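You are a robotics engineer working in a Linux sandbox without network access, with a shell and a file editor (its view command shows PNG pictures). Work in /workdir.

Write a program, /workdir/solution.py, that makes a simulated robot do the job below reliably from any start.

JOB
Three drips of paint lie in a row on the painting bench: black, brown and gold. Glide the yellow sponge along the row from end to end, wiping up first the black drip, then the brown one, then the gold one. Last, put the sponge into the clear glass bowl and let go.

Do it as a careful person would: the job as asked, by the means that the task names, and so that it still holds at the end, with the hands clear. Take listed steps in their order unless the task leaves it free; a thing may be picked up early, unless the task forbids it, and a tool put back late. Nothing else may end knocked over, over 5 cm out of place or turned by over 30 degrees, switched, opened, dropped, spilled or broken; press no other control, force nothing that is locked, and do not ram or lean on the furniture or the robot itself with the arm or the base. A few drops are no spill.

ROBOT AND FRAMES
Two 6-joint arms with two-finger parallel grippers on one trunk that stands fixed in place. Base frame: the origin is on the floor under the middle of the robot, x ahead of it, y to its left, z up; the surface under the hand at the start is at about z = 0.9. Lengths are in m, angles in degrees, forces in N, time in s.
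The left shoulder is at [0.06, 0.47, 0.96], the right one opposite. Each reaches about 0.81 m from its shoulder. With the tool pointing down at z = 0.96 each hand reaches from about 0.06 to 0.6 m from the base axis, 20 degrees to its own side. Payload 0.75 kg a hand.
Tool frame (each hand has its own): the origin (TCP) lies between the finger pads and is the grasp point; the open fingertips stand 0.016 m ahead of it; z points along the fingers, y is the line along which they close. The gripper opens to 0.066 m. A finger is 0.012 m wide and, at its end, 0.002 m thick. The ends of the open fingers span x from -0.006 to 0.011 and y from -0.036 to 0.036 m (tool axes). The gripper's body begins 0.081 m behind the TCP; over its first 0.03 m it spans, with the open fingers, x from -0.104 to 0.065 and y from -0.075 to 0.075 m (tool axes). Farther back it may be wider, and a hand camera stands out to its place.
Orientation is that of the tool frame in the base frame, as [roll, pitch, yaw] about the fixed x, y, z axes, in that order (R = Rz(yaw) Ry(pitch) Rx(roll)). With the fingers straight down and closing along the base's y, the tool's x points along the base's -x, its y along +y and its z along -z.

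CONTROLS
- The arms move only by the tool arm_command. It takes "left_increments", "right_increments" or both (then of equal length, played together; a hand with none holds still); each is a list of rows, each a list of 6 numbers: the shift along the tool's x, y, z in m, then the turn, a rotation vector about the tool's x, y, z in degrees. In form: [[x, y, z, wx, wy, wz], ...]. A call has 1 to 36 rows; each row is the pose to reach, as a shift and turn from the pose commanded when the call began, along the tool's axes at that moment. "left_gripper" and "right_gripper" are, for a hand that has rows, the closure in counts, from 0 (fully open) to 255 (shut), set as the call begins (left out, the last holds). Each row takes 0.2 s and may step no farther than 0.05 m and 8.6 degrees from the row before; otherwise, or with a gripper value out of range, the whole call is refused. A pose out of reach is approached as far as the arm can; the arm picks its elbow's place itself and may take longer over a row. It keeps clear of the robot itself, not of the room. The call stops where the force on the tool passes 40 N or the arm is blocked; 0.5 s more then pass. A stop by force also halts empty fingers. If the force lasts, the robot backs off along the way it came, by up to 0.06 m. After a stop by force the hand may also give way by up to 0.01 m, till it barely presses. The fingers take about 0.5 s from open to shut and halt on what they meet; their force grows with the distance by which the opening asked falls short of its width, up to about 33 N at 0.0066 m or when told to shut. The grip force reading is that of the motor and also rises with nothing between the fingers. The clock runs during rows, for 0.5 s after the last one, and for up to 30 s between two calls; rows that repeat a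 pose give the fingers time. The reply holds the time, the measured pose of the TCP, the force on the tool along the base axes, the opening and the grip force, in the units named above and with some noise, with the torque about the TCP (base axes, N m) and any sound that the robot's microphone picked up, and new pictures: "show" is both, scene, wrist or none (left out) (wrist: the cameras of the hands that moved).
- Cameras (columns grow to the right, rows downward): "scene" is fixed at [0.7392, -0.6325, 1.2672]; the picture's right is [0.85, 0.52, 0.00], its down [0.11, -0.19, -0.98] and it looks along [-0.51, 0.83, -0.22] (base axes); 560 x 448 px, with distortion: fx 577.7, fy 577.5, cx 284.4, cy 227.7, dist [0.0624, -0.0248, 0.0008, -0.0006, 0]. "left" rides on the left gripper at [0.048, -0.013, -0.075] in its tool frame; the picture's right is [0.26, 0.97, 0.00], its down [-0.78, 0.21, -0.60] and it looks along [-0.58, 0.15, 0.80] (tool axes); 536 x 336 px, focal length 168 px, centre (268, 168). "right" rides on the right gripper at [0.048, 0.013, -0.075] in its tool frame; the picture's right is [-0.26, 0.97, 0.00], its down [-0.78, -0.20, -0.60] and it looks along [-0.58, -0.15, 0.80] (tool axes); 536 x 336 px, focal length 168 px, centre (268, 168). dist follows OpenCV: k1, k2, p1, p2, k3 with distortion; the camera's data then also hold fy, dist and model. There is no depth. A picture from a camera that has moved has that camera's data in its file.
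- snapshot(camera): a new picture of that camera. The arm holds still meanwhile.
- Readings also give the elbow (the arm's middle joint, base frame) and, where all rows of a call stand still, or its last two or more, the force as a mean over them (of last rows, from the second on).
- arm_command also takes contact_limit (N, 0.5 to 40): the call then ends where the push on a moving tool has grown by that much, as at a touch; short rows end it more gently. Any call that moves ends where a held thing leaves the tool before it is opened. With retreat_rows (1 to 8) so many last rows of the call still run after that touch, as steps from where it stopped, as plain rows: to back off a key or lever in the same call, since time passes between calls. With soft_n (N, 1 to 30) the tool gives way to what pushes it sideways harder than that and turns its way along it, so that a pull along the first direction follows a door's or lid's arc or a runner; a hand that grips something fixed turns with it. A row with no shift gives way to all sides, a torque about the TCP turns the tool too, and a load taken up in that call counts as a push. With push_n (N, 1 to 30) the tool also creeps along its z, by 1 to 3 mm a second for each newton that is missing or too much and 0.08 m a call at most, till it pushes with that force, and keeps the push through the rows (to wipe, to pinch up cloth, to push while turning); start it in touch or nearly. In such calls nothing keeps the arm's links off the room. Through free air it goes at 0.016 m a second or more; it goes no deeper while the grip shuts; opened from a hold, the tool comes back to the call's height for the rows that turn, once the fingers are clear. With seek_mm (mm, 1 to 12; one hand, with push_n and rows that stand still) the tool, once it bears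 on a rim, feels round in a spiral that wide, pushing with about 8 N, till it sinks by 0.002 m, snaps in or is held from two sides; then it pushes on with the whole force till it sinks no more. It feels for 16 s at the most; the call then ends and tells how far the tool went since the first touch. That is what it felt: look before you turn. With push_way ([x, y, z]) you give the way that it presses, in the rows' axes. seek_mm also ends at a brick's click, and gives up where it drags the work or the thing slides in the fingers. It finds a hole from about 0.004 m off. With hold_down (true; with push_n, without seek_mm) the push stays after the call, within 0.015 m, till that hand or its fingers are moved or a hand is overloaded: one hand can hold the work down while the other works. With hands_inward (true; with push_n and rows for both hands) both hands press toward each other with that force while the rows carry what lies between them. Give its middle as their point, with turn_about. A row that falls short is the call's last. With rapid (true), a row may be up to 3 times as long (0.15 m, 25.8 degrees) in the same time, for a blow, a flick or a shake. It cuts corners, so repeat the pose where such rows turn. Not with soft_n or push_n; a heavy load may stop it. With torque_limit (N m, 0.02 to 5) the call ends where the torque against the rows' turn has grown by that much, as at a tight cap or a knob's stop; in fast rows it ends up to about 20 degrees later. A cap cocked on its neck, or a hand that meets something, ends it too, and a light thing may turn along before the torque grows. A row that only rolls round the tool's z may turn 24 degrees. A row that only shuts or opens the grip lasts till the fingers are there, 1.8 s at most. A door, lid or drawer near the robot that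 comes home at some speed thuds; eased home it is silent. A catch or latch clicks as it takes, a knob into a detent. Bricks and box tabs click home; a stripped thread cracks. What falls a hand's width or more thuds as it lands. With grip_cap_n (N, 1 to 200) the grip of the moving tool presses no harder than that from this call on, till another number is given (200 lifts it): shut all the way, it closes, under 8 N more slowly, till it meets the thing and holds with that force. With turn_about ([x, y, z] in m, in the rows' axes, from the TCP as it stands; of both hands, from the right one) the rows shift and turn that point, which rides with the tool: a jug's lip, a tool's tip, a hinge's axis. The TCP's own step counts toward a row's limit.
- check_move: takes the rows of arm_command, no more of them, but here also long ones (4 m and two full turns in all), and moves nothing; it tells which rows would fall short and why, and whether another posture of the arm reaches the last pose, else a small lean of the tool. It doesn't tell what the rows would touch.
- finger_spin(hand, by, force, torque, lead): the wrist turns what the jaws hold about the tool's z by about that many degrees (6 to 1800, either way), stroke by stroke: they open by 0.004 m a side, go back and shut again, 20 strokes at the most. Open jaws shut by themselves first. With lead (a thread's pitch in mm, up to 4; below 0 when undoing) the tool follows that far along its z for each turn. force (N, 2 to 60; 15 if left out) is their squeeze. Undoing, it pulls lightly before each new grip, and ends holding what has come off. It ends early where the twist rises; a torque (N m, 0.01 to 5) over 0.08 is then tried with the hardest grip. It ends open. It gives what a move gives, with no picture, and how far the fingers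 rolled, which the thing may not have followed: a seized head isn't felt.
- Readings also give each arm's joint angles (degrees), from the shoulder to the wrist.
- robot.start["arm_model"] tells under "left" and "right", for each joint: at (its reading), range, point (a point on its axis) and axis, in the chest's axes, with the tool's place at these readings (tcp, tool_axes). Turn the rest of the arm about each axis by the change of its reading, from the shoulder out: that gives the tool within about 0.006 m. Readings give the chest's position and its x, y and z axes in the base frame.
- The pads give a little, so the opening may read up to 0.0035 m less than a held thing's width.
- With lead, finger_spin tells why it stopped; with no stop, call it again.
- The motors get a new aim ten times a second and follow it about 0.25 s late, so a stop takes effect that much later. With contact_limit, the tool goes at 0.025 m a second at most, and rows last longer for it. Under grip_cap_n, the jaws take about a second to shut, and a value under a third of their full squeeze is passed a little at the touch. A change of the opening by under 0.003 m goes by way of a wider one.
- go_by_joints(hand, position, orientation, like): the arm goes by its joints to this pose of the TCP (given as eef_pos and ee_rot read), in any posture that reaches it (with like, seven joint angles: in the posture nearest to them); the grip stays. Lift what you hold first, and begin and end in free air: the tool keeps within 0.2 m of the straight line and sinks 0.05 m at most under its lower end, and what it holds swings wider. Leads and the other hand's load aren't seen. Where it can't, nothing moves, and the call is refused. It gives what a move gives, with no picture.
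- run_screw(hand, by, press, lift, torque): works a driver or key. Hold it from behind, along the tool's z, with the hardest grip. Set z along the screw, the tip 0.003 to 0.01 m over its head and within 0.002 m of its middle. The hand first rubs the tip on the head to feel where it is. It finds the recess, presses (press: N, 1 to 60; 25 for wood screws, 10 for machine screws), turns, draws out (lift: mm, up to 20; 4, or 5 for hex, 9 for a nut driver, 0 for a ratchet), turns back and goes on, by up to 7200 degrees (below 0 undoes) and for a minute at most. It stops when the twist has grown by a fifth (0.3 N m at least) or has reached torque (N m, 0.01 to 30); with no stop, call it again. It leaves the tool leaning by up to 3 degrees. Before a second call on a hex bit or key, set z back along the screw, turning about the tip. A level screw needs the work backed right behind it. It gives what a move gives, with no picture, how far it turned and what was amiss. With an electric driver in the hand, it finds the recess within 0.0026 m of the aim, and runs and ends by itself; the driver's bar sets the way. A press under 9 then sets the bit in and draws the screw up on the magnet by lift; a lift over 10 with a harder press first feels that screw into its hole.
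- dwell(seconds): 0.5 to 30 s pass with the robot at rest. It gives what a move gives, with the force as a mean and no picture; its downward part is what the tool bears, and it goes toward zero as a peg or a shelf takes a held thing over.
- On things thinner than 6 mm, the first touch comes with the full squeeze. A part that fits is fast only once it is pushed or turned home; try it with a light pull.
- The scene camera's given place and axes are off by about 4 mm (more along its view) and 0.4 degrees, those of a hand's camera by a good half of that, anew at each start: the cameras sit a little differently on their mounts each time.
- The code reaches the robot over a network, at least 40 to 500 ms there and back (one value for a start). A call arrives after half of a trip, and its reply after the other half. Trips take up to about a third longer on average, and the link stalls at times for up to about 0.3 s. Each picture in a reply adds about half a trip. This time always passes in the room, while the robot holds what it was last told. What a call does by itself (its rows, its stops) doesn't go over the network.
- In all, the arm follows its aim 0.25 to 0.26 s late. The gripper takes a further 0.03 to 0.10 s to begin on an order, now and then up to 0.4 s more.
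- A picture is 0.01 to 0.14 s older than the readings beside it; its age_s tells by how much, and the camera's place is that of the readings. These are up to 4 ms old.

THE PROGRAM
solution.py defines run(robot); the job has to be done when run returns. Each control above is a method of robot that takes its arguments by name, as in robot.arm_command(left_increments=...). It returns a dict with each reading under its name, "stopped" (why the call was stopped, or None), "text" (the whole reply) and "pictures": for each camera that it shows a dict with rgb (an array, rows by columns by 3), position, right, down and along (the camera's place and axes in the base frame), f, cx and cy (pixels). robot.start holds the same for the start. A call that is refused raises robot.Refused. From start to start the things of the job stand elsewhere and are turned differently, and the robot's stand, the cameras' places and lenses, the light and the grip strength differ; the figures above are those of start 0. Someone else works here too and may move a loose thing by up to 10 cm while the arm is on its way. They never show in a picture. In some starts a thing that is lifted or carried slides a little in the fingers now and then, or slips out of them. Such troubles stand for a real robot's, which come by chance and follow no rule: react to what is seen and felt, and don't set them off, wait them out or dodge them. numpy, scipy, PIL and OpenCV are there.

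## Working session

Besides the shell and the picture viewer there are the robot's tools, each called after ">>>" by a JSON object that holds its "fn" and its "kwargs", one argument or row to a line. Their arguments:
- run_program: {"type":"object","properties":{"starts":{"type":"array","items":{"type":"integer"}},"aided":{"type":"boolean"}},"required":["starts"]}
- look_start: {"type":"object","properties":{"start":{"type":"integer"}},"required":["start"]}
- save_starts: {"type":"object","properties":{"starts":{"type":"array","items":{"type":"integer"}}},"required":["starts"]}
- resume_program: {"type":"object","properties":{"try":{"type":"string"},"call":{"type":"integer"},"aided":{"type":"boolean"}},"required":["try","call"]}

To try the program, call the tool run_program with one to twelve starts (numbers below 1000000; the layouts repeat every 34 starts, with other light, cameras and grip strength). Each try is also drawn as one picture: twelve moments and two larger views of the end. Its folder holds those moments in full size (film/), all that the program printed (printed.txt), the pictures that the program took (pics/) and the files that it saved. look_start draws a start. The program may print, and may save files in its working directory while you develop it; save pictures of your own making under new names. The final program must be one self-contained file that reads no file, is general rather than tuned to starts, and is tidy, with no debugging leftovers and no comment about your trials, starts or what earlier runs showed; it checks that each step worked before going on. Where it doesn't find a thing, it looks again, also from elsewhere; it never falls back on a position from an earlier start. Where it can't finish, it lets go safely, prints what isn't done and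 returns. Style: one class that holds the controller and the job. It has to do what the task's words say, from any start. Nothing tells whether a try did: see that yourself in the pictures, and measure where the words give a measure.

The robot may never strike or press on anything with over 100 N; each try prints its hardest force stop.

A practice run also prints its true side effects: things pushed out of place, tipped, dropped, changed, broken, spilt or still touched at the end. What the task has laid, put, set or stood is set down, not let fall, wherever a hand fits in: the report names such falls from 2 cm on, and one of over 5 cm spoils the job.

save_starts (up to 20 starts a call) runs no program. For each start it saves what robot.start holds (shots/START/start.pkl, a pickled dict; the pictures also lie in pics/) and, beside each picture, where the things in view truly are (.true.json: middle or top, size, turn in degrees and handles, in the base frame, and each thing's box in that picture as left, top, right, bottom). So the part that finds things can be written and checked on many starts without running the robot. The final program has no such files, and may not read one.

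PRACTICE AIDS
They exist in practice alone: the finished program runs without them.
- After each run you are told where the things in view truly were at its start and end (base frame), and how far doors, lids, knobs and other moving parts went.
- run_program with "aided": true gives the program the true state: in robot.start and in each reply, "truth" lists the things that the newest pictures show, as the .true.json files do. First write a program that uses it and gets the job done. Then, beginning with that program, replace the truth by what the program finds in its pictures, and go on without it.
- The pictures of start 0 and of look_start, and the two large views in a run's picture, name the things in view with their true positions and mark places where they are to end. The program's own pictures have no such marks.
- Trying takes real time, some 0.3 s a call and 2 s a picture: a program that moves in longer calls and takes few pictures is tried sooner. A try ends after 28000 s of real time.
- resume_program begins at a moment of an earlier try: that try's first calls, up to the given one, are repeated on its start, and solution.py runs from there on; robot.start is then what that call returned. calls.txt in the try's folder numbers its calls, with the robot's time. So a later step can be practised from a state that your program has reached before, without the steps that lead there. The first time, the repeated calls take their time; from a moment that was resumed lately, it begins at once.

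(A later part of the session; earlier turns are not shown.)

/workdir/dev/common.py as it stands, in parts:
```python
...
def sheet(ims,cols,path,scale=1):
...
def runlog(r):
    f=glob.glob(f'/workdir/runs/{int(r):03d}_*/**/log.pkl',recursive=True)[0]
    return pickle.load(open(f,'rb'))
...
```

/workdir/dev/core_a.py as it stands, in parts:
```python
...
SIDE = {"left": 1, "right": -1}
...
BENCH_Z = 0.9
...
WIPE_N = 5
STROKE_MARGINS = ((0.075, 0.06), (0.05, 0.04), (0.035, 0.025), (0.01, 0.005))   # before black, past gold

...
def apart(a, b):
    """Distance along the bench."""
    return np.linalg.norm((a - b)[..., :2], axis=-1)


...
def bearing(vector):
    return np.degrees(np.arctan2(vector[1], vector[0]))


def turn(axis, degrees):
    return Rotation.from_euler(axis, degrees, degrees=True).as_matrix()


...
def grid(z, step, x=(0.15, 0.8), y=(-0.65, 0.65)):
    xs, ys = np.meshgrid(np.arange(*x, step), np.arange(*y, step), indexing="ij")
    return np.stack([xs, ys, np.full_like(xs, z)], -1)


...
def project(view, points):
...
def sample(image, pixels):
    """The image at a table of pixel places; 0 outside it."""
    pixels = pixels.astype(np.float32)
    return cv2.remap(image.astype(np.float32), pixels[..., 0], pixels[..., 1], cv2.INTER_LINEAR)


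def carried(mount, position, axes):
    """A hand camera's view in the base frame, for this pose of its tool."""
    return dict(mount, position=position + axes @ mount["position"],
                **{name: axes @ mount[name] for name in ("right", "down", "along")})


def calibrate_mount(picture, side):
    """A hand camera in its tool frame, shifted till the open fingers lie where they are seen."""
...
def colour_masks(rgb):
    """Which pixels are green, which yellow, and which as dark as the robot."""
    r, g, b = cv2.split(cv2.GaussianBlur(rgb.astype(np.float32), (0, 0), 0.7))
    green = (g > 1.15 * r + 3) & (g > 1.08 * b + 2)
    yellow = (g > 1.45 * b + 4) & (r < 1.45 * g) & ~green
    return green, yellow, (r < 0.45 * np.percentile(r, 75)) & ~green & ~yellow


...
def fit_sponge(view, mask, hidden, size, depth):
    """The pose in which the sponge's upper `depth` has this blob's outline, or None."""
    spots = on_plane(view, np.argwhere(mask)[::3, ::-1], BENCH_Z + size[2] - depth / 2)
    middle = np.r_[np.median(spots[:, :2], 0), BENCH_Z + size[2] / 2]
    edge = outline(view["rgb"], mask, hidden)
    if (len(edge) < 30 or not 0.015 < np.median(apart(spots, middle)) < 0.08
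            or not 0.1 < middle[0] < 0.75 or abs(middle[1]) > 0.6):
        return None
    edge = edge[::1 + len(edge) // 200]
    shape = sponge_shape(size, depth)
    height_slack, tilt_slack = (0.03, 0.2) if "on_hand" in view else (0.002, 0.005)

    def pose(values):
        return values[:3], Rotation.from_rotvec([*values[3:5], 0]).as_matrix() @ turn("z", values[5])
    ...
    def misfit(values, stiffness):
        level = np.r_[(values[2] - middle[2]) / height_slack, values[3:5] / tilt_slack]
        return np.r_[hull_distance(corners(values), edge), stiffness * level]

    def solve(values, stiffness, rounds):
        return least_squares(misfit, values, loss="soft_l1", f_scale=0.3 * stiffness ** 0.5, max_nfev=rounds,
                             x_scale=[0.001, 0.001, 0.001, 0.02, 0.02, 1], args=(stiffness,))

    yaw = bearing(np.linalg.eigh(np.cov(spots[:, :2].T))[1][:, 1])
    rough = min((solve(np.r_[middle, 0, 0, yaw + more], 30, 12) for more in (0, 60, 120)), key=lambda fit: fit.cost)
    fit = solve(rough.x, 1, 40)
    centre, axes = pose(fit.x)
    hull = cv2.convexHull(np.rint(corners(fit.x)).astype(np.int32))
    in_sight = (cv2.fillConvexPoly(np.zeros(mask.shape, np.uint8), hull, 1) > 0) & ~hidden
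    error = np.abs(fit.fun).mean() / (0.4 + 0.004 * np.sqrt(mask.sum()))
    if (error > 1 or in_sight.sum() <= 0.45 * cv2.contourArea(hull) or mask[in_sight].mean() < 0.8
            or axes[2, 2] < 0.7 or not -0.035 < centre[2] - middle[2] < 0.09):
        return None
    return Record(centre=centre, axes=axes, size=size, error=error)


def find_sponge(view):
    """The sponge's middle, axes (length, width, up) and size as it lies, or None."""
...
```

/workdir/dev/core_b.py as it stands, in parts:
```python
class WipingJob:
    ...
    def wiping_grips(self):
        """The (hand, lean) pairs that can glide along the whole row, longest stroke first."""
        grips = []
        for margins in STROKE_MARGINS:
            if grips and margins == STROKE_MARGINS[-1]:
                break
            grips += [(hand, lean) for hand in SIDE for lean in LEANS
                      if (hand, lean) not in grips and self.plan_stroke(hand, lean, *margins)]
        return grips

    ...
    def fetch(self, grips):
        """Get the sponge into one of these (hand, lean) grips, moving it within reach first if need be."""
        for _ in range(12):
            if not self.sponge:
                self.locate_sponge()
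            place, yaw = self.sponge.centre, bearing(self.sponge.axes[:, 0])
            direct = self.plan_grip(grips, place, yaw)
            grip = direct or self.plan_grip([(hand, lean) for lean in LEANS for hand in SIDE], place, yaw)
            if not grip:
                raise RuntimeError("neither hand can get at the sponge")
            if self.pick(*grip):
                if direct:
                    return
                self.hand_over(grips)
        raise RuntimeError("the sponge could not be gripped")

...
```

```bash
cd /workdir/dev && cat common.py show.py t9.py t10.py && cat core_a.py core_b.py dbg.py > ../solution.py && ls ../runs ../shots | head -40; nproc
```

```text
import pickle, json, glob, numpy as np, cv2
def load(s):
    d=pickle.load(open(f'/workdir/shots/{s}/start.pkl','rb'))
    th={}
    for f in glob.glob(f'/workdir/shots/{s}/pics/*.true.json'):
        for t in json.load(open(f))['things']: th[t['name']]=t
    return d,th
def sheet(ims,cols,path,scale=1):
    h=max(i.shape[0] for i in ims); w=max(i.shape[1] for i in ims)
    rows=(len(ims)+cols-1)//cols
    S=np.zeros((rows*h,cols*w,3),np.uint8)
    for k,i in enumerate(ims):
        if i.ndim==2: i=np.dstack([i]*3)
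        S[k//cols*h:k//cols*h+i.shape[0],k%cols*w:k%cols*w+i.shape[1]]=i
    if scale!=1: S=cv2.resize(S,None,fx=scale,fy=scale,interpolation=cv2.INTER_AREA if scale<1 else cv2.INTER_CUBIC)
    cv2.imwrite(path,S[...,::-1])
def label(i,t):
    i=np.ascontiguousarray(i).copy(); cv2.putText(i,str(t),(5,22),0,0.7,(255,0,255),2); return i
def project(p,P):
    P=np.asarray(P,float); d=P-p['position']
    z=d@p['along']; x=d@p['right']/z; y=d@p['down']/z
    if 'dist' in p:
        k1,k2,p1,p2,k3=p['dist']; r2=x*x+y*y; g=1+k1*r2+k2*r2*r2+k3*r2**3
        x,y=x*g+2*p1*x*y+p2*(r2+2*x*x), y*g+p1*(r2+2*y*y)+2*p2*x*y
        z=np.where(r2>1.2,-1,z)
    u=p['f']*x+p['cx']; v=p.get('fy',p['f'])*y+p['cy']
    u=np.where(z>0,u,-1e4); v=np.where(z>0,v,-1e4)
    return np.stack([u,v],-1)
def top(p,z=0.9,x0=0.15,x1=0.75,y0=-0.55,y1=0.55,res=0.002):
    xs=np.arange(x1,x0,-res); ys=np.arange(y1,y0,-res)
    X,Y=np.meshgrid(xs,ys,indexing='ij')
    uv=project(p,np.stack([X,Y,np.full_like(X,z)],-1)).astype(np.float32)-0.5
    return cv2.remap(p['rgb'],uv[...,0],uv[...,1],cv2.INTER_LINEAR),X,Y
def runlog(r):
    f=glob.glob(f'/workdir/runs/{int(r):03d}_*/**/log.pkl',recursive=True)[0]
    return pickle.load(open(f,'rb'))
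def pics(r,skip=1):
    return [(i,c,p,o) for i,(n,o) in enumerate(runlog(r)) if i>=skip for c,p in o.get('pictures',{}).items()]
import sys
from common import *
P=pics(sys.argv[1]); a=sys.argv[2:]
cols=3; sc=1
if a and a[0]!='all': P=[p for p in P if str(p[0]) in a[0].split(',') or p[1] in a[0].split(',') or f'{p[0]}{p[1][0]}' in a[0].split(',')]
if len(a)>1: cols=int(a[1])
if len(a)>2: sc=float(a[2])
print([f'{p[0]}{p[1][0]}' for p in P])
sheet([label(p['rgb'][-336:],f'{i}{c}') for i,c,p,o in P],cols,'/workdir/out/a.png',sc)
from common import load
from core_a import *
import time
np.set_printoptions(precision=3,suppress=True,linewidth=150)
E={k:[] for k in 'sb'}; miss={k:[] for k in ('sponge','row','bowl','hrow','hsp','hbowl')}; T=np.zeros(3)
for s in range(80):
    d,th=load(s); v=d['pictures']['scene']; t0=time.time()
    f=find_sponge(v); t1=time.time(); dr=find_drips(v); r=find_row(dr); t2=time.time(); b=find_bowl(v); T+=[t1-t0,t2-t1,time.time()-t2]
    ts=np.array(th['sponge']['centre']); tb=np.array(th['glass test bowl']['centre'])
    if f is None: miss['sponge'].append(s)
    else: E['s'].append((apart(f.centre,ts),f.error,f.size[2]))
    if r is None: miss['row'].append((s,len(dr)))
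    elif abs(r[0,0]-r[2,0])>.008 or abs(r[0,1]-r[2,1]-.184)>.012: print('row',s,r[:,:2].ravel())
    if b is None: miss['bowl'].append(s)
    else:
        E['b'].append((apart(b,tb),))
        if apart(b,tb)>.04: print('bowl',s,b,tb)
    for h in SIDE:
        v=dict(carried(calibrate_mount(d['pictures'][h],SIDE[h]),np.array(d[h+'_eef_pos']),Rotation.from_euler('xyz',d[h+'_ee_rot'],degrees=True).as_matrix()),rgb=d['pictures'][h]['rgb'])
        f=find_sponge(v); b=find_bowl(v); r2=find_row(find_drips(v))
        if f:
            miss['hsp'].append(s)
            if apart(f.centre,ts)>.04: print('hand sponge',s,h,f.centre,ts,f.size,f.error)
        if b is not None:
            miss['hbowl'].append(s)
            if apart(b,tb)>.04: print('hand bowl',s,h,b,tb)
        if r2 is not None: miss['hrow'].append(s)
for k,v in miss.items(): print(k,v if k[0]!='h' else len(v))
for k in E: print(np.percentile(E[k],[50,90,100],axis=0).T)
print(T/80)
from common import load
exec(open('core_a.py').read()+open('core_b.py').read())
import time
np.set_printoptions(precision=2,suppress=True,linewidth=150)
for s in range(34):
    for k in (0,34):
        d,th=load(s+k); j=WipingJob(Record(start=d)); j.row=find_row(find_drips(j.first_view))
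        if j.row is not None: break
    else: continue
    j.bowl=np.r_[th['glass test bowl']['centre'][:2],RIM_Z]; sp=find_sponge(j.first_view); t=time.time()
    g=j.wiping_grips(); t1=time.time()-t; yaw=bearing(sp.axes[:,0]); dr=j.plan_grip(g,sp.centre,yaw); out=[s,j.row[1,:2],g[0]]
    def put(hand,lean,place,heading):
        p,R=j.grip_pose(np.r_[place[:2],.916],turn('z',heading),lean); j.readings=dict(d); j.readings[hand+'_eef_pos']=p; j.readings[hand+'_ee_rot']=Rotation.from_matrix(R).as_euler('xyz',degrees=True); j.hold=Record(hand=hand,lean=lean)
    if not dr:
        a=j.plan_grip([(h,l) for l in LEANS for h in SIDE],sp.centre,yaw); put(a[0],a[1],sp.centre,a[2]); pl,hd=j.plan_handover(g); dr=j.plan_grip(g,pl,hd); out+=['RELAY',a[1],pl[:2],int(hd)]
    for m in STROKE_MARGINS:
        st=j.plan_stroke(dr[0],dr[1],*m)
        if st: break
    put(dr[0],dr[1],*st[-1]); t=time.time(); pl,hd=j.plan_handover(j.bowl_grips()); b=j.plan_grip(j.bowl_grips(),pl,hd)
    print(*out,dr[:2],int(dr[2]),m,int(st[0][1]),int(st[-1][1]),'|',pl[:2],int(hd),b[1],int(wrap(b[2])),'%.1f %.1f'%(t1,time.time()-t))
../runs:
003_start4
004_start22
005_start22
006_start22
007_start22
008_start22
009_start22
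010_start22
011_start22

../shots:
0
1
10
11
12
13
14
15
16
17
18
19
2
20
21
22
23
24
25
26
27
28
29
3
30
31
32
33
2
```

View /workdir/start0/pics/000_scene.png

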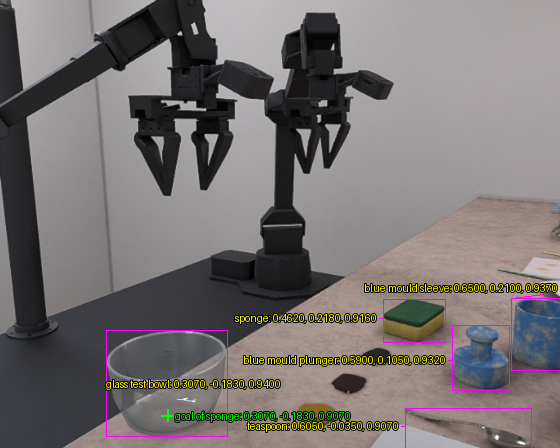

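>>> {"fn": "run_program", "kwargs": {
  "starts": [0],
  "aided": true
}}

```text
start 0: the program crashed; ended at 82 s after 87 calls; force stops 0; side effects: none; picture: runs/014_start0/film.png
truly, at the start (base frame, m): sponge middle [0.462, 0.218, 0.916]; glass test bowl middle [0.307, -0.183, 0.94], turned 100.0 degrees; blue mould plunger middle [0.59, 0.105, 0.932], turned -90.0 degrees; blue mould sleeve middle [0.65, 0.21, 0.937], turned -90.0 degrees; teaspoon middle [0.605, -0.035, 0.907], turned -6.0 degrees
truly, at the end (base frame, m): sponge middle [0.462, 0.218, 0.916]; glass test bowl middle [0.307, -0.183, 0.94], turned 100.0 degrees; blue mould plunger middle [0.59, 0.105, 0.932], turned -90.0 degrees; blue mould sleeve middle [0.65, 0.21, 0.937], turned -90.0 degrees; teaspoon middle [0.605, -0.035, 0.907], turned -6.0 degrees; steel mixing bowl middle [0.76, 0.06, 0.941], turned -90.0 degrees; sprayed paper towel middle [0.712, 0.518, 0.918], its own corners [[0.602, 0.529, 0.915], [0.676, 0.414, 0.915], [0.822, 0.507, 0.918], [0.748, 0.622, 0.919]], 100% lying open; mint green paintbrush middle [0.587, 0.605, 0.904], turned -12.0 degrees; shower steamer middle [0.63, -0.525, 0.921], turned -90.0 degrees; shower steamer middle [0.63, -0.6, 0.921], turned -90.0 degrees; kitchen scale middle [0.65, -0.17, 0.909], turned -90.0 degrees; pink weighing bowl middle [0.65, -0.355, 0.926], turned -90.0 degrees
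Traceback (most recent call last):
  File "solution.py", line 858, in run
    try: (EXP(j) if 'EXP' in globals() else j.run())
                                            ~~~~~^^
  File "solution.py", line 804, in run
    step()
    ~~~~^^
  File "solution.py", line 784, in wipe_row
    self.fetch(grips)
    ~~~~~~~~~~^^^^^^^
  File "solution.py", line 760, in fetch
    raise RuntimeError("the sponge could not be gripped")
RuntimeError: the sponge could not be gripped
```

```bash
cd /workdir/runs/014_start0 && ls && find . -name trace.txt | xargs head -50 | cut -c1-230
```

```text
calls.txt
film
film.png
log.pkl
pics
printed.txt
solution.py
trace.txt
[0 0.0] locate_row () -> None [[ 0.449  0.102  0.9  ] [ 0.449  0.008  0.9  ] [ 0.448 -0.081  0.9  ]]
[0 0.0] survey () -> None [ 0.302 -0.172  0.979]
[0 0.0] wiping_grips () -> ((left,50),(left,45),(right,50),(left,35)..) 
[1 3.8]   . r 12  [0.2822, -0.4724, 1.1366] [179.2, -0.9, 179.9] F [10.3, 0.2, 9.8] 0.0661 0.0 [0.462, 0.218, 0.916]
[2 8.0]   . l 18  [0.4695, 0.291, 1.0101] [179.5, 50.1, 82.1] F [3.3, -0.1, 6.5] 0.0659 0.2 [0.462, 0.218, 0.916]
[3 8.0] sight_sponge (left,262.860) -> {centre=[0.464 0.218 0.917] axes=[  0.2  -0.6 -96.1] error=0.308} 
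[4 9.4]   . l 2  [0.4651, 0.2309, 0.9904] [179.0, 50.8, 83.1] F [3.4, -0.4, 6.2] 0.0659 0.0 [0.462, 0.218, 0.916]
[5 10.2]   . l 1  [0.465, 0.227, 0.9806] [-180.0, 50.7, 84.4] F [4.1, 0.6, 7.0] 0.0659 0.0 [0.462, 0.218, 0.916]
[6 11.1]   . l 1  [0.4657, 0.2263, 0.9729] [179.5, 50.5, 83.5] F [4.6, 0.1, 6.8] 0.0659 0.1 [0.462, 0.218, 0.916]
[7 11.1] sight_sponge (left,262.860) -> None 
[7 11.1] pick (left,50,262.860) -> False 
[8 11.1] watch_scene () -> view [ 0.302 -0.173  0.979]
[8 11.1] locate_sponge () -> None {centre=[0.462 0.224 0.918] axes=[ 0.1 -0.7 82.9] error=0.272}
[9 14.3]   . l 7  [0.4703, 0.291, 1.0081] [-179.8, 49.9, 83.0] F [3.9, 0.0, 7.1] 0.0659 0.0 [0.462, 0.218, 0.916]
[10 14.3] sight_sponge (left,262.924) -> {centre=[0.464 0.219 0.917] axes=[  0.1  -0.5 -96.2] error=0.317} 
[11 15.6]   . l 2  [0.4662, 0.2304, 0.991] [179.5, 50.6, 83.4] F [4.3, 0.2, 5.7] 0.0659 0.0 [0.462, 0.218, 0.916]
[12 16.4]   . l 1  [0.4653, 0.2272, 0.9788] [179.9, 50.6, 83.9] F [4.5, 0.5, 6.5] 0.0659 0.0 [0.462, 0.218, 0.916]
[13 17.3]   . l 1  [0.4643, 0.2274, 0.9736] [-179.8, 50.5, 84.0] F [-2.0, 1.5, 3.9] 0.0659 0.0 [0.462, 0.218, 0.916]
[14 17.3] sight_sponge (left,262.924) -> None 
[14 17.3] pick (left,50,262.924) -> False 
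[15 17.3] watch_scene () -> view [ 0.302 -0.173  0.979]
[15 17.3] locate_sponge () -> None {centre=[0.462 0.224 0.918] axes=[ 0.1 -0.7 82.9] error=0.267}
[16 20.4]   . l 7  [0.4696, 0.2927, 1.0059] [-179.9, 49.7, 82.7] F [4.2, -0.3, 6.8] 0.0659 0.1 [0.462, 0.218, 0.916]
[17 20.4] sight_sponge (left,262.921) -> {centre=[0.464 0.219 0.917] axes=[  0.2  -0.6 -96.1] error=0.357} 
[18 21.7]   . l 2  [0.4658, 0.2294, 0.9921] [179.3, 50.7, 83.4] F [4.2, 0.7, 7.5] 0.0659 0.1 [0.462, 0.218, 0.916]
[19 22.7]   . l 1  [0.4651, 0.2278, 0.9809] [-179.6, 50.6, 84.3] F [4.3, 0.4, 7.2] 0.0659 0.1 [0.462, 0.218, 0.916]
[20 23.6]   . l 1  [0.4643, 0.2268, 0.973] [179.4, 50.7, 83.5] F [5.0, 0.7, 7.1] 0.0659 0.1 [0.462, 0.218, 0.916]
[21 23.6] sight_sponge (left,262.921) -> None 
[21 23.6] pick (left,50,262.921) -> False 
[22 23.6] watch_scene () -> view [ 0.302 -0.173  0.979]
[22 23.6] locate_sponge () -> None {centre=[0.462 0.224 0.918] axes=[ 0.  -0.7 83. ] error=0.277}
[23 26.5]   . l 7  [0.4695, 0.29, 1.0042] [-179.7, 49.8, 83.1] F [3.8, -0.3, 7.5] 0.0659 0.0 [0.462, 0.218, 0.916]
[24 26.5] sight_sponge (left,262.968) -> {centre=[0.464 0.219 0.917] axes=[  0.1  -0.6 -96.2] error=0.327} 
[25 27.9]   . l 2  [0.4644, 0.2301, 0.9919] [179.3, 50.7, 82.9] F [4.6, 0.1, 6.5] 0.0659 0.0 [0.462, 0.218, 0.916]
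[26 28.7]   . l 1  [0.4655, 0.228, 0.9802] [179.9, 51.0, 84.3] F [4.3, 0.5, 5.6] 0.0659 0.0 [0.462, 0.218, 0.916]
[27 29.6]   . l 1  [0.4652, 0.2263, 0.9732] [-179.4, 50.8, 84.4] F [2.3, 1.0, 5.3] 0.0659 0.0 [0.462, 0.218, 0.916]
[28 29.6] sight_sponge (left,262.968) -> None 
[28 29.6] pick (left,50,262.968) -> False 
[29 29.6] watch_scene () -> view [ 0.302 -0.173  0.979]
[29 29.6] locate_sponge () -> None {centre=[0.462 0.224 0.918] axes=[ -0.1   0.7 -97.1] error=0.268}
[30 32.8]   . l 7  [0.4706, 0.2903, 1.0068] [-180.0, 49.7, 82.5] F [4.0, -1.1, 7.2] 0.0659 0.0 [0.462, 0.218, 0.916]
[31 32.8] sight_sponge (left,-97.102) -> {centre=[0.464 0.218 0.917] axes=[  0.1  -0.6 -96.1] error=0.337} 
[32 34.1]   . l 2  [0.4667, 0.2309, 0.9906] [178.9, 50.6, 82.8] F [5.3, -0.1, 5.8] 0.0659 0.0 [0.462, 0.218, 0.916]
[33 35.0]   . l 1  [0.4639, 0.2277, 0.9803] [179.9, 50.5, 84.0] F [4.9, 0.2, 6.4] 0.0659 0.1 [0.462, 0.218, 0.916]
[34 35.8]   . l 1  [0.4649, 0.2263, 0.9727] [-179.9, 50.5, 84.1] F [4.6, 0.9, 6.4] 0.0659 0.1 [0.462, 0.218, 0.916]
[35 35.8] sight_sponge (left,-97.102) -> None 
[35 35.8] pick (left,50,-97.102) -> False 
[36 35.8] watch_scene () -> view [ 0.302 -0.172  0.979]
[36 35.8] locate_sponge () -> None {centre=[0.462 0.224 0.918] axes=[ -0.1   0.7 -97. ] error=0.269}
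[37 38.9]   . l 7  [0.4654, 0.2902, 1.0047] [179.9, 50.1, 82.4] F [3.5, -0.5, 6.0] 0.0659 0.1 [0.462, 0.218, 0.916]
```

```bash
cd /workdir/dev && python3 show.py 14 3,7,8 3 1 && cat > t11.py <<'E'
import sys
from common import *
import core_a
from core_a import *
np.set_printoptions(precision=3,suppress=True)
def view_of(r,i):
    o=runlog(r)[i][1]; (c,p),=o['pictures'].items()
    return p if c=='scene' else dict(carried(o['mounts'][c],*o['pose'][c]),rgb=p['rgb'])
if __name__=='__main__':
    v=view_of(sys.argv[1],int(sys.argv[2])); g,y,d=colour_masks(v['rgb'])
    m=np.zeros_like(v['rgb']); m[g]=(0,255,0); m[y]=(255,255,0); m[d]=(0,0,255)
    sheet([v['rgb'],m],2,'/workdir/out/b.png',1.4); print(find_sponge(v))
E
python3 t11.py 14 7
```

```text
['3l', '7l', '8s']
None
```

View /workdir/out/b.png

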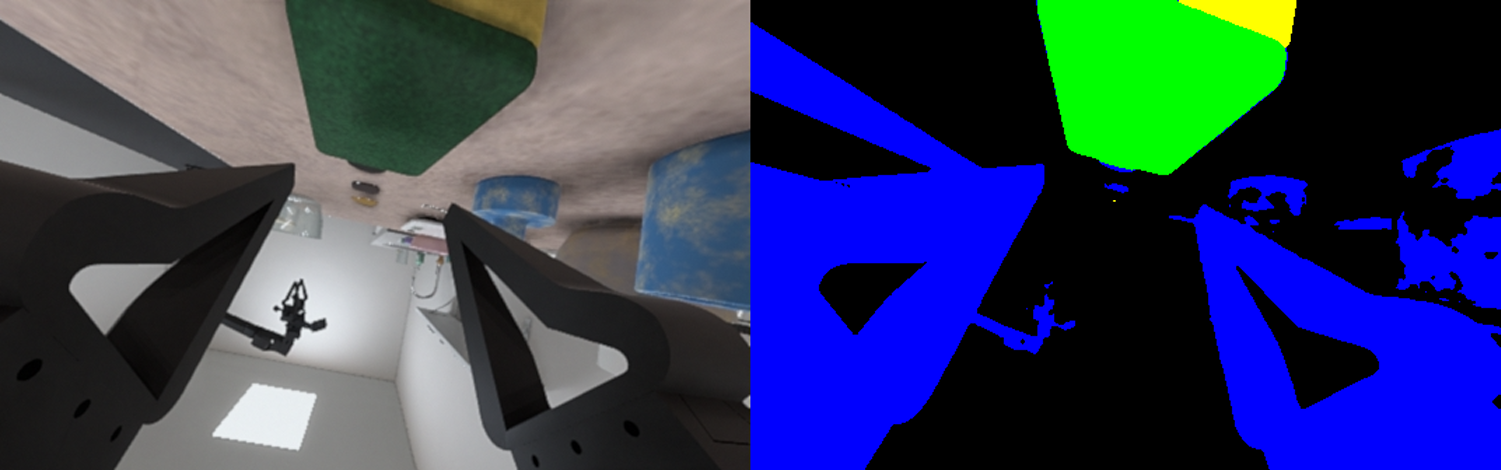

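```bash
cd /workdir/dev && python3 - <<'E'
import re
s=open('core_a.py').read()
s=s.replace("""    error = np.abs(fit.fun).mean() / (0.4 + 0.004 * np.sqrt(mask.sum()))
    if (error > 1 or in_sight.sum() <= 0.45 * cv2.contourArea(hull) or mask[in_sight].mean() < 0.8
            or axes[2, 2] < 0.7 or not -0.035 < centre[2] - middle[2] < 0.09):""","""    top = centre + (grid(0.5, 0.1, (-0.45, 0.5), (-0.45, 0.5)) * size) @ axes.T
    error = np.abs(fit.fun).mean() / (0.4 + 0.004 * np.sqrt(mask.sum()))
    if (error > 1 or sample(~hidden, project(view, top)).mean() < 0.45 or mask[in_sight].sum() <= 0.8 * in_sight.sum()
            or axes[2, 2] < 0.7 or not -0.035 < centre[2] - middle[2] < 0.09):""")
open('core_a.py','w').write(s)
E
python3 t11.py 14 7; python3 t11.py 14 14; python3 t11.py 14 3; time python3 t9.py
```

```text
None
None
namespace(centre=array([0.464, 0.218, 0.917]), axes=array([[ 0.105, -0.994, -0.002],
       [ 0.994,  0.105,  0.01 ],
       [-0.01 , -0.003,  1.   ]]), size=(0.095, 0.065, 0.032), error=np.float64(0.307502106835233))
hand sponge 25 right [ 0.364 -0.403  0.942] [0.483 0.3   0.916] (0.095, 0.032, 0.065) 0.6954272619700294
hand sponge 73 left [0.661 0.295 0.925] [0.589 0.321 0.916] (0.095, 0.065, 0.032) 0.31193182606688075
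sponge []
row [(1, 2), (14, 2), (25, 2), (29, 0), (37, 2), (58, 2), (63, 2), (67, 2), (78, 2)]
bowl [20, 40, 57]
hrow 0
hsp 94
hbowl 43
[[0.006 0.014 0.03 ]
 [0.28  0.597 0.83 ]
 [0.032 0.032 0.032]]
[[0.01  0.02  0.035]]
[0.166 0.051 0.298]
real	1m58.615s
user	1m57.970s
sys	0m1.934s
```

```bash
cd /workdir/dev && cat > t12.py <<'E'
import sys
from t11 import *
src=open('core_a.py').read().replace("    if (error > 1 or sample","    print('fit',error,centre,axes[2,2],sample(~hidden, project(view, top)).mean(),mask[in_sight].mean())\n    if (error > 1 or sample").replace("    if (len(edge) < 30","    print('pre',len(edge),np.median(apart(spots, middle)),middle)\n    if (len(edge) < 30")
exec(src)
print(find_sponge(view_of(sys.argv[1],int(sys.argv[2]))))
E
python3 t12.py 14 7
```

```text
pre 343 0.023618098880005635 [0.465 0.247 0.916]
fit 4.352451183225819 [0.467 0.209 0.906] 0.8417942523806997 0.9726367 0.9201487252124646
pre 304 0.029563071169153875 [0.469 0.234 0.916]
fit 2.145142811883987 [0.466 0.215 0.922] 0.9199144166695513 0.967207 0.9479397430217102
pre 304 0.022265781977851694 [0.467 0.254 0.932]
fit 0.9066318332633088 [0.466 0.281 0.912] 0.6859423019304818 0.29677734 0.965887484621407
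None
```

```bash
cd /workdir/dev && python3 - <<'E'
s=open('core_a.py').read()
s=s.replace("""    middle = np.r_[np.median(spots[:, :2], 0), BENCH_Z + size[2] / 2]
""","""    box_middle, _, box_yaw = cv2.minAreaRect(1000 * spots[:, :2].astype(np.float32))
    middle = np.r_[np.divide(box_middle, 1000), BENCH_Z + size[2] / 2]
""")
s=s.replace("""    yaw = bearing(np.linalg.eigh(np.cov(spots[:, :2].T))[1][:, 1])
    rough = min((solve(np.r_[middle, 0, 0, yaw + more], 30, 12) for more in (0, 60, 120)), key=lambda fit: fit.cost)
""","""    rough = min((solve(np.r_[middle, 0, 0, box_yaw + more], 30, 15) for more in (0, 45, 90, 135)),
                key=lambda fit: fit.cost)
""")
open('core_a.py','w').write(s)
E
python3 t12.py 14 7; python3 t12.py 14 14;  cat > t13.py <<'E'
from t11 import *
import time
# refit all hand pictures of runs given; compare with truth when there
for r in sys.argv[1:]:
    L=runlog(r); d=L[0][1]; M={h:calibrate_mount(d['pictures'][h],SIDE[h]) for h in SIDE if h in d['pictures']}; last=d
    for i,(n,o) in enumerate(L):
        if 'left_eef_pos' in o: last=o
        for c,p in o.get('pictures',{}).items():
            if c in M and i:
                v=dict(carried(M[c],np.array(last[c+'_eef_pos']),turn('xyz',last[c+'_ee_rot'])),rgb=p['rgb']); t=time.time(); f=find_sponge(v)
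                print(r,i,c,last[c+'_eef_pos'][2],last[c+'_width'],f and (f.centre,round(f.error,2),f.size[2]),round(time.time()-t,2))
E
python3 t13.py 4 | head -20
```

```text
pre 343 0.039945127231537876 [0.463 0.214 0.916]
fit 0.36060946320617115 [0.463 0.219 0.917] 0.9999456945737274 0.9996875 0.9689688481043226
namespace(centre=array([0.463, 0.219, 0.917]), axes=array([[ 0.103, -0.995, -0.007],
       [ 0.995,  0.103,  0.007],
       [-0.006, -0.008,  1.   ]]), size=(0.095, 0.065, 0.032), error=np.float64(0.36060946320617115))
pre 350 0.04085675056862617 [0.463 0.212 0.916]
fit 0.346644578653976 [0.463 0.219 0.918] 0.9999299095158934 1.0 0.9661711629045084
namespace(centre=array([0.463, 0.219, 0.918]), axes=array([[ 0.103, -0.995, -0.008],
       [ 0.995,  0.103,  0.008],
       [-0.007, -0.009,  1.   ]]), size=(0.095, 0.065, 0.032), error=np.float64(0.346644578653976))
4 2 left 1.0041 0.0658 (array([0.319, 0.199, 0.912]), np.float64(0.18), 0.032) 0.08
4 7 left 0.9645 0.0658 (array([0.321, 0.199, 0.913]), np.float64(0.2), 0.032) 0.09
4 12 left 0.956 0.0658 (array([0.322, 0.2  , 0.913]), np.float64(0.22), 0.032) 0.09
4 19 left 0.9274 0.0658 (array([0.322, 0.2  , 0.913]), np.float64(0.4), 0.032) 0.09
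4 21 left 0.9258 0.0518 (array([0.324, 0.201, 0.913]), np.float64(0.89), 0.032) 0.32
4 23 left 0.9262 0.036 None 0.24
4 24 left 0.9712 0.0364 None 0.02
```

```bash
cd /workdir/dev && python3 - <<'E'
s=open('core_a.py').read()
s=s.replace("STROKE_MARGINS = ((0.075, 0.06), (0.05, 0.04), (0.035, 0.025), (0.01, 0.005))","STROKE_MARGINS = ((0.07, 0.055), (0.07, 0.04), (0.04, 0.025), (0.01, 0.005))")
open('core_a.py','w').write(s)
s=open('core_b.py').read()
s=s.replace("""can glide along the whole row, longest stroke first.\"\"\"
        grips = []
        for margins in STROKE_MARGINS:""","""can glide along the whole row, the best first.\"\"\"
        grips = []
        for margins in STROKE_MARGINS[1:]:""")
s=s.replace("for _ in range(12):","for _ in range(4):")
open('core_b.py','w').write(s)
E
cat core_a.py core_b.py dbg.py > ../solution.py; python3 t10.py
```

```text
0 [0.45 0.01] ('left', 40) ('left', 40) 262 (0.07, 0.04) -68 -68 | [ 0.33 -0.02] -68 0 111 0.1 0.0
1 [ 0.45 -0.  ] ('left', 40) ('left', 40) 40 (0.07, 0.04) -57 -57 | [ 0.35 -0.15] -57 0 122 0.1 0.0
2 [0.51 0.04] ('left', 40) ('left', 40) 40 (0.04, 0.025) -62 -62 | [ 0.4  -0.02] -112 10 67 0.1 0.1
3 [0.45 0.09] ('left', 20) ('left', 20) -106 (0.07, 0.04) -52 -52 | [ 0.33 -0.02] -52 0 127 0.1 0.0
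4 [ 0.5 -0. ] ('left', 50) RELAY 0 [0.53 0.25] 9 ('left', 50) 9 (0.07, 0.04) -73 -53 | [ 0.4  -0.12] -53 0 126 0.1 0.0
5 [0.55 0.1 ] ('left', 40) ('left', 40) 302 (0.07, 0.055) -46 -46 | [ 0.43 -0.1 ] -71 0 108 0.1 0.0
6 [ 0.45 -0.05] ('right', 40) RELAY 0 [0.33 0.05] -76 ('right', 40) 103 (0.07, 0.055) 32 12 | [ 0.38 -0.22] -37 0 -37 0.1 0.0
7 [ 0.5  -0.01] ('left', 50) ('left', 50) 289 (0.07, 0.04) -74 -54 | [ 0.43 -0.17] -54 0 125 0.1 0.0
8 [0.45 0.1 ] ('left', 20) ('left', 20) 285 (0.07, 0.04) -52 -52 | [ 0.38 -0.07] -52 0 127 0.1 0.0
9 [ 0.45 -0.05] ('right', 40) ('right', 40) 61 (0.07, 0.055) 79 139 | [ 0.33 -0.07] -220 0 139 0.3 0.0
10 [ 0.5  -0.01] ('left', 50) ('left', 50) 327 (0.07, 0.04) -74 -54 | [ 0.4  -0.15] -54 0 125 0.1 0.0
11 [0.45 0.09] ('left', 20) ('left', 20) 29 (0.07, 0.04) -64 -64 | [0.33 0.  ] -64 10 115 0.1 0.1
12 [0.45 0.01] ('left', 40) ('left', 40) 276 (0.07, 0.04) -57 -57 | [ 0.35 -0.15] -57 0 122 0.1 0.0
13 [0.45 0.04] ('left', 35) ('left', 35) 58 (0.07, 0.055) -56 -56 | [ 0.35 -0.1 ] -106 0 73 0.1 0.0
14 [0.46 0.03] ('left', 35) ('left', 35) 356 (0.07, 0.04) -54 -54 | [ 0.35 -0.07] -54 0 125 0.1 0.0
15 [ 0.49 -0.05] ('right', 45) RELAY 0 [0.38 0.08] -85 ('right', 45) 94 (0.07, 0.055) 53 13 | [ 0.43 -0.22] -61 0 118 0.1 0.0
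16 [0.51 0.05] ('left', 40) ('left', 40) 307 (0.07, 0.055) -51 -51 | [ 0.43 -0.12] -51 0 128 0.1 0.0
17 [0.49 0.04] ('left', 40) ('left', 35) 346 (0.04, 0.025) -51 -51 | [ 0.4  -0.12] -51 0 128 0.1 0.0
18 [ 0.45 -0.08] ('right', 35) RELAY 0 [0.35 0.1 ] 51 ('right', 35) 51 (0.07, 0.055) 78 138 | [ 0.33 -0.15] -221 0 138 0.2 0.0
19 [0.5 0. ] ('left', 50) ('left', 50) 20 (0.07, 0.04) -65 -65 | [ 0.43 -0.17] -65 0 114 0.1 0.0
20 [ 0.45 -0.03] ('left', 50) ('left', 50) 17 (0.07, 0.04) -70 -70 | [ 0.38 -0.2 ] -70 0 109 0.1 0.0
21 [ 0.45 -0.01] ('left', 45) ('left', 45) 356 (0.07, 0.04) -57 -57 | [ 0.33 -0.12] -57 0 122 0.2 0.0
22 [0.45 0.09] ('left', 30) ('left', 30) 22 (0.04, 0.025) -75 -75 | [0.33 0.05] -100 20 79 0.1 0.1
23 [0.5  0.05] ('left', 40) ('left', 40) 280 (0.07, 0.055) -52 -52 | [ 0.43 -0.12] -52 0 127 0.1 0.0
24 [ 0.44 -0.06] ('right', 40) RELAY 0 [0.33 0.15] -113 ('right', 40) 66 (0.07, 0.04) 32 -27 | [ 0.33 -0.2 ] -27 0 -27 0.3 0.0
25 [0.45 0.11] ('left', 20) ('left', 20) 8 (0.07, 0.055) -52 -52 | [ 0.35 -0.02] -52 0 127 0.1 0.0
26 [ 0.5  -0.04] ('right', 50) RELAY 0 [0.43 0.13] 49 ('right', 50) 49 (0.07, 0.055) 53 13 | [ 0.48 -0.25] -61 0 118 0.1 0.0
27 [0.45 0.11] ('left', 20) ('left', 20) 277 (0.07, 0.055) -52 -52 | [ 0.38 -0.07] -52 0 127 0.1 0.0
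28 [0.5  0.05] ('left', 40) ('left', 35) 323 (0.04, 0.025) -50 -50 | [ 0.4  -0.07] -50 0 129 0.1 0.0
30 [0.46 0.05] ('left', 35) ('left', 35) 19 (0.07, 0.055) -55 -55 | [ 0.35 -0.05] -55 0 124 0.1 0.0
31 [0.46 0.03] ('left', 35) ('left', 35) 350 (0.07, 0.04) -79 -79 | [ 0.33 -0.02] -79 0 100 0.1 0.0
32 [ 0.45 -0.04] ('right', 45) ('left', 50) 24 (0.04, 0.025) -69 -69 | [ 0.35 -0.15] -69 0 110 0.3 0.0
33 [ 0.44 -0.01] ('left', 40) ('left', 40) 287 (0.07, 0.04) -58 -58 | [ 0.35 -0.17] -58 0 121 0.1 0.0
```

>>> {"fn": "run_program", "kwargs": {
  "starts": [0],
  "aided": true
}}

```text
start 0: the program ran to its end; ended at 66 s after 50 calls; force stops 0; side effects: sponge is still touched; picture: runs/015_start0/film.png
truly, at the start (base frame, m): sponge middle [0.462, 0.218, 0.916]; glass test bowl middle [0.307, -0.183, 0.94], turned 100.0 degrees; blue mould plunger middle [0.59, 0.105, 0.932], turned -90.0 degrees; blue mould sleeve middle [0.65, 0.21, 0.937], turned -90.0 degrees; teaspoon middle [0.605, -0.035, 0.907], turned -6.0 degrees
truly, at the end (base frame, m): sponge middle [0.324, -0.024, 0.916]; glass test bowl middle [0.307, -0.183, 0.94], turned 100.0 degrees; blue mould plunger middle [0.59, 0.105, 0.932], turned -90.0 degrees; teaspoon middle [0.605, -0.035, 0.907], turned -6.0 degrees; kitchen scale middle [0.65, -0.17, 0.909], turned -90.0 degrees; blue mould sleeve middle [0.65, 0.21, 0.937], turned -90.0 degrees; mint green paintbrush middle [0.587, 0.605, 0.904], turned -12.0 degrees; steel mixing bowl middle [0.76, 0.06, 0.941], turned -90.0 degrees
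truly, parts that move: dial turns from 0 (shut) to 355 (open) degrees: 0 at the start, 0 to 0 on the way, 0 at the end
```

```bash
cd /workdir/runs/015_start0 && cut -c1-170 trace.txt
```

```text
[0 0.0] locate_row () -> None [[ 0.449  0.102  0.9  ] [ 0.449  0.008  0.9  ] [ 0.448 -0.081  0.9  ]]
[0 0.0] survey () -> None [ 0.302 -0.172  0.979]
[0 0.0] wiping_grips () -> ((left,45),(left,50),(left,35),(left,40)..) 
[1 3.7]   . r 12  [0.2818, -0.473, 1.1368] [179.1, -0.8, 179.9] F [10.1, 0.0, 9.5] 0.0661 0.0 [0.462, 0.218, 0.916]
[2 8.0]   . l 18  [0.4675, 0.2805, 1.0109] [179.5, 45.4, 82.3] F [3.2, -0.6, 6.6] 0.0659 0.2 [0.462, 0.218, 0.916]
[3 8.0] sight_sponge (left,262.860) -> {centre=[0.464 0.218 0.917] axes=[  0.3  -0.4 -96.1] error=0.225} 
[4 9.4]   . l 2  [0.4647, 0.2283, 0.9912] [179.0, 45.3, 82.7] F [4.1, 0.9, 7.0] 0.0659 0.1 [0.462, 0.218, 0.916]
[5 10.2]   . l 1  [0.4651, 0.2258, 0.9813] [179.9, 45.2, 84.3] F [3.9, -0.6, 6.0] 0.0659 0.1 [0.462, 0.218, 0.916]
[6 11.1]   . l 1  [0.4653, 0.2242, 0.9744] [179.5, 45.6, 83.9] F [3.4, -0.8, 6.7] 0.0659 0.0 [0.462, 0.218, 0.916]
[7 11.1] sight_sponge (left,262.860) -> {centre=[0.463 0.219 0.917] axes=[  0.5  -0.3 -96. ] error=0.198} 
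[8 12.3]   . l 1  [0.463, 0.2249, 0.9682] [179.7, 45.5, 83.7] F [1.4, 0.1, 5.0] 0.0659 0.0 [0.462, 0.218, 0.916]
[9 13.1]   . l 1  [0.4636, 0.2259, 0.9632] [179.2, 45.3, 83.1] F [3.9, -1.4, 6.0] 0.0659 0.0 [0.462, 0.218, 0.916]
[10 13.1] sight_sponge (left,262.860) -> {centre=[0.463 0.219 0.917] axes=[  0.   -0.5 -96.1] error=0.427} 
[11 14.4]   . l 1  [0.4641, 0.2264, 0.954] [-179.9, 45.1, 83.9] F [3.9, -1.1, 5.7] 0.0659 0.1 [0.462, 0.218, 0.916]
[12 15.3]   . l 1  [0.4641, 0.2263, 0.9522] [179.9, 45.5, 84.1] F [3.8, -0.8, 6.0] 0.0659 0.0 [0.462, 0.218, 0.916]
[13 16.2]   . l 1  [0.4633, 0.2272, 0.9472] [-180.0, 45.6, 83.8] F [4.3, -0.2, 6.3] 0.0659 0.0 [0.462, 0.218, 0.916]
[14 17.1]   . l 1  [0.4649, 0.2269, 0.9389] [-180.0, 45.6, 84.0] F [4.1, -0.8, 5.5] 0.0659 0.0 [0.462, 0.218, 0.916]
[15 17.9]   . l 1  [0.4636, 0.2268, 0.9302] [-180.0, 45.6, 84.0] F [5.6, 0.3, 7.0] 0.0659 0.1 [0.462, 0.218, 0.916]
[16 17.9] sight_sponge (left,262.860) -> {centre=[0.463 0.219 0.916] axes=[  0.3  -0.9 -96.4] error=0.447} 
[17 20.4]   . l 3  [0.4642, 0.2254, 0.9298] [179.8, 45.9, 84.2] F [0.5, -0.1, 5.7] 0.0356 9.5 [0.462, 0.217, 0.916]
[17 20.4] pick (left,45,262.860) -> True 
[18 20.4] watch_scene () -> view [ 0.302 -0.173  0.979]
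[19 23.7]   . l 11  [0.4458, 0.1787, 0.9665] [179.2, 45.5, 110.5] F [4.1, -0.6, 7.0] 0.0366 7.0 [0.448, 0.17, 0.949]
[20 24.6]   . l 1  [0.4456, 0.1784, 0.9517] [-179.8, 45.7, 111.8] F [3.1, -0.5, 6.2] 0.0366 7.0 [0.448, 0.169, 0.934]
[21 25.5]   . l 1  [0.4467, 0.1794, 0.939] [-179.6, 45.5, 111.7] F [4.0, -1.7, 6.4] 0.0366 6.8 [0.449, 0.17, 0.921]
[22 27.3]   . l 6 P [0.4471, 0.1791, 0.932] [-179.7, 45.9, 111.7] F [3.6, -1.8, 9.2] 0.0369 7.5 [0.449, 0.17, 0.917]
[23 29.2]   . l 6 P [0.4476, 0.179, 0.9306] [-179.7, 46.0, 111.9] F [2.6, -0.1, 9.5] 0.0371 7.9 [0.449, 0.17, 0.917]
[23 29.2] press (5) -> True 
[24 30.4]   . l 3 P [0.4479, 0.1508, 0.9265] [179.9, 45.3, 112.4] F [-10.2, 10.5, 6.5] 0.0373 9.2 [0.45, 0.144, 0.916]
[25 35.3]   . l 21 P [0.4513, -0.1136, 0.9246] [179.2, 46.4, 111.5] F [-13.4, 24.1, 6.7] 0.0375 9.4 [0.453, -0.118, 0.915]
[26 36.1]   . l 1 P [0.4495, -0.1145, 0.924] [179.4, 46.4, 111.2] F [14.1, -12.1, 13.5] 0.0376 10.0 [0.452, -0.119, 0.915]
[26 36.1] glide () -> True 
[26 36.1] plan_handover (((right,0),(right,10),(right,20))) -> ([ 0.325 -0.025  0.9  ],-93.365) 
[27 39.3]   . l 12  [0.3105, -0.0201, 0.9584] [-177.8, 43.9, 87.5] F [2.2, -3.1, 6.0] 0.0367 7.0 [0.308, -0.028, 0.94]
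[28 40.1]   . l 1  [0.3247, -0.0182, 0.9512] [-179.7, 45.6, 87.2] F [2.6, -3.6, 5.9] 0.0367 7.5 [0.323, -0.027, 0.933]
[29 41.0]   . l 1  [0.3266, -0.016, 0.939] [-179.8, 45.6, 87.2] F [2.9, -3.4, 6.5] 0.0367 7.1 [0.325, -0.025, 0.92]
[30 42.8]   . l 6 P [0.327, -0.0161, 0.9352] [179.7, 46.2, 86.7] F [1.1, -0.8, 6.5] 0.0368 8.0 [0.325, -0.025, 0.918]
[30 42.8] press (3) -> True 
[31 44.1]   . l 3  [0.3269, -0.0154, 0.9327] [-180.0, 45.8, 86.9] F [-3.7, 2.6, 1.4] 0.066 0.1 [0.325, -0.025, 0.916]
[32 45.9]   . l 6  [0.3278, -0.0151, 0.9887] [-178.1, 44.2, 88.5] F [-1.4, 1.9, -9.2] 0.066 0.0 [0.324, -0.024, 0.916]
[32 45.9] release () -> None 
[33 50.2]   . l 18  [0.2742, 0.4754, 1.1427] [-177.6, 1.1, -179.9] F [-8.4, -1.4, -11.9] 0.066 0.1 [0.324, -0.024, 0.916]
[34 50.2] watch_scene () -> view [ 0.303 -0.172  0.979]
[34 50.2] row_is_clean () -> True 
[35 54.4]   . r 15  [0.3256, -0.016, 1.0058] [-179.5, -0.5, -93.8] F [2.7, 1.7, 6.0] 0.0661 0.0 [0.324, -0.024, 0.916]
[36 54.4] sight_sponge (right,86.521) -> {centre=[ 0.321 -0.021  0.918] axes=[ 0.7 -1.5 87.5] error=0.153} 
[37 55.6]   . r 1  [0.3223, -0.0133, 0.9749] [178.8, -0.4, -92.2] F [11.0, 22.2, 4.3] 0.0661 0.1 [0.324, -0.024, 0.916]
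[38 56.5]   . r 1  [0.3215, -0.0144, 0.9772] [178.9, 0.9, -92.3] F [14.1, 24.3, 3.9] 0.0661 0.1 [0.324, -0.024, 0.916]
[39 57.3]   . r 1  [0.3221, -0.0142, 0.9742] [179.3, 1.7, -92.4] F [13.6, 24.1, 3.6] 0.0661 0.1 [0.324, -0.024, 0.916]
[40 57.3] sight_sponge (right,86.521) -> {centre=[ 0.321 -0.021  0.917] axes=[ 0.6 -1.3 87.3] error=0.138} 
[41 58.5]   . r 1  [0.3232, -0.0155, 0.9711] [179.5, 1.6, -92.8] F [11.8, 20.9, 4.5] 0.0661 0.0 [0.324, -0.024, 0.916]
[42 59.4]   . r 1  [0.323, -0.0156, 0.9645] [179.5, 1.6, -92.9] F [10.2, 17.3, 4.1] 0.0661 0.1 [0.324, -0.024, 0.916]
[43 59.4] sight_sponge (right,86.521) -> {centre=[ 0.322 -0.022  0.917] axes=[ 0.8 -1.2 87.2] error=0.130} 
[44 60.5]   . r 1  [0.3225, -0.0155, 0.9563] [179.6, 1.7, -92.8] F [10.3, 16.5, 3.9] 0.0661 0.0 [0.324, -0.024, 0.916]
[45 61.6]   . r 1  [0.3222, -0.0155, 0.9569] [179.5, 1.6, -92.8] F [-7.7, -13.4, -5.3] 0.0661 0.0 [0.324, -0.024, 0.916]
[46 62.5]   . r 1  [0.3231, -0.0141, 0.9547] [179.7, 2.1, -92.8] F [-0.4, -3.5, 4.0] 0.0661 0.0 [0.324, -0.024, 0.916]
[47 63.3]   . r 1  [0.322, -0.0151, 0.94] [179.1, 1.2, -92.9] F [2.1, 2.5, 6.2] 0.0661 0.1 [0.324, -0.024, 0.916]
[48 64.2]   . r 1  [0.3222, -0.0146, 0.931] [179.1, 1.2, -92.9] F [1.4, 2.2, 5.8] 0.0661 0.0 [0.324, -0.024, 0.916]
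[49 64.2] sight_sponge (right,86.521) -> {centre=[ 0.322 -0.023  0.917] axes=[ 0.9 -1.3 87.1] error=0.114} 
[50 65.9]   . r 3  [0.3226, -0.0141, 0.93] [179.3, 1.3, -92.9] F [2.5, 3.2, 7.2] 0.0368 7.6 [0.324, -0.024, 0.916]
[50 65.9] pick (right,0,86.521) -> True 
```

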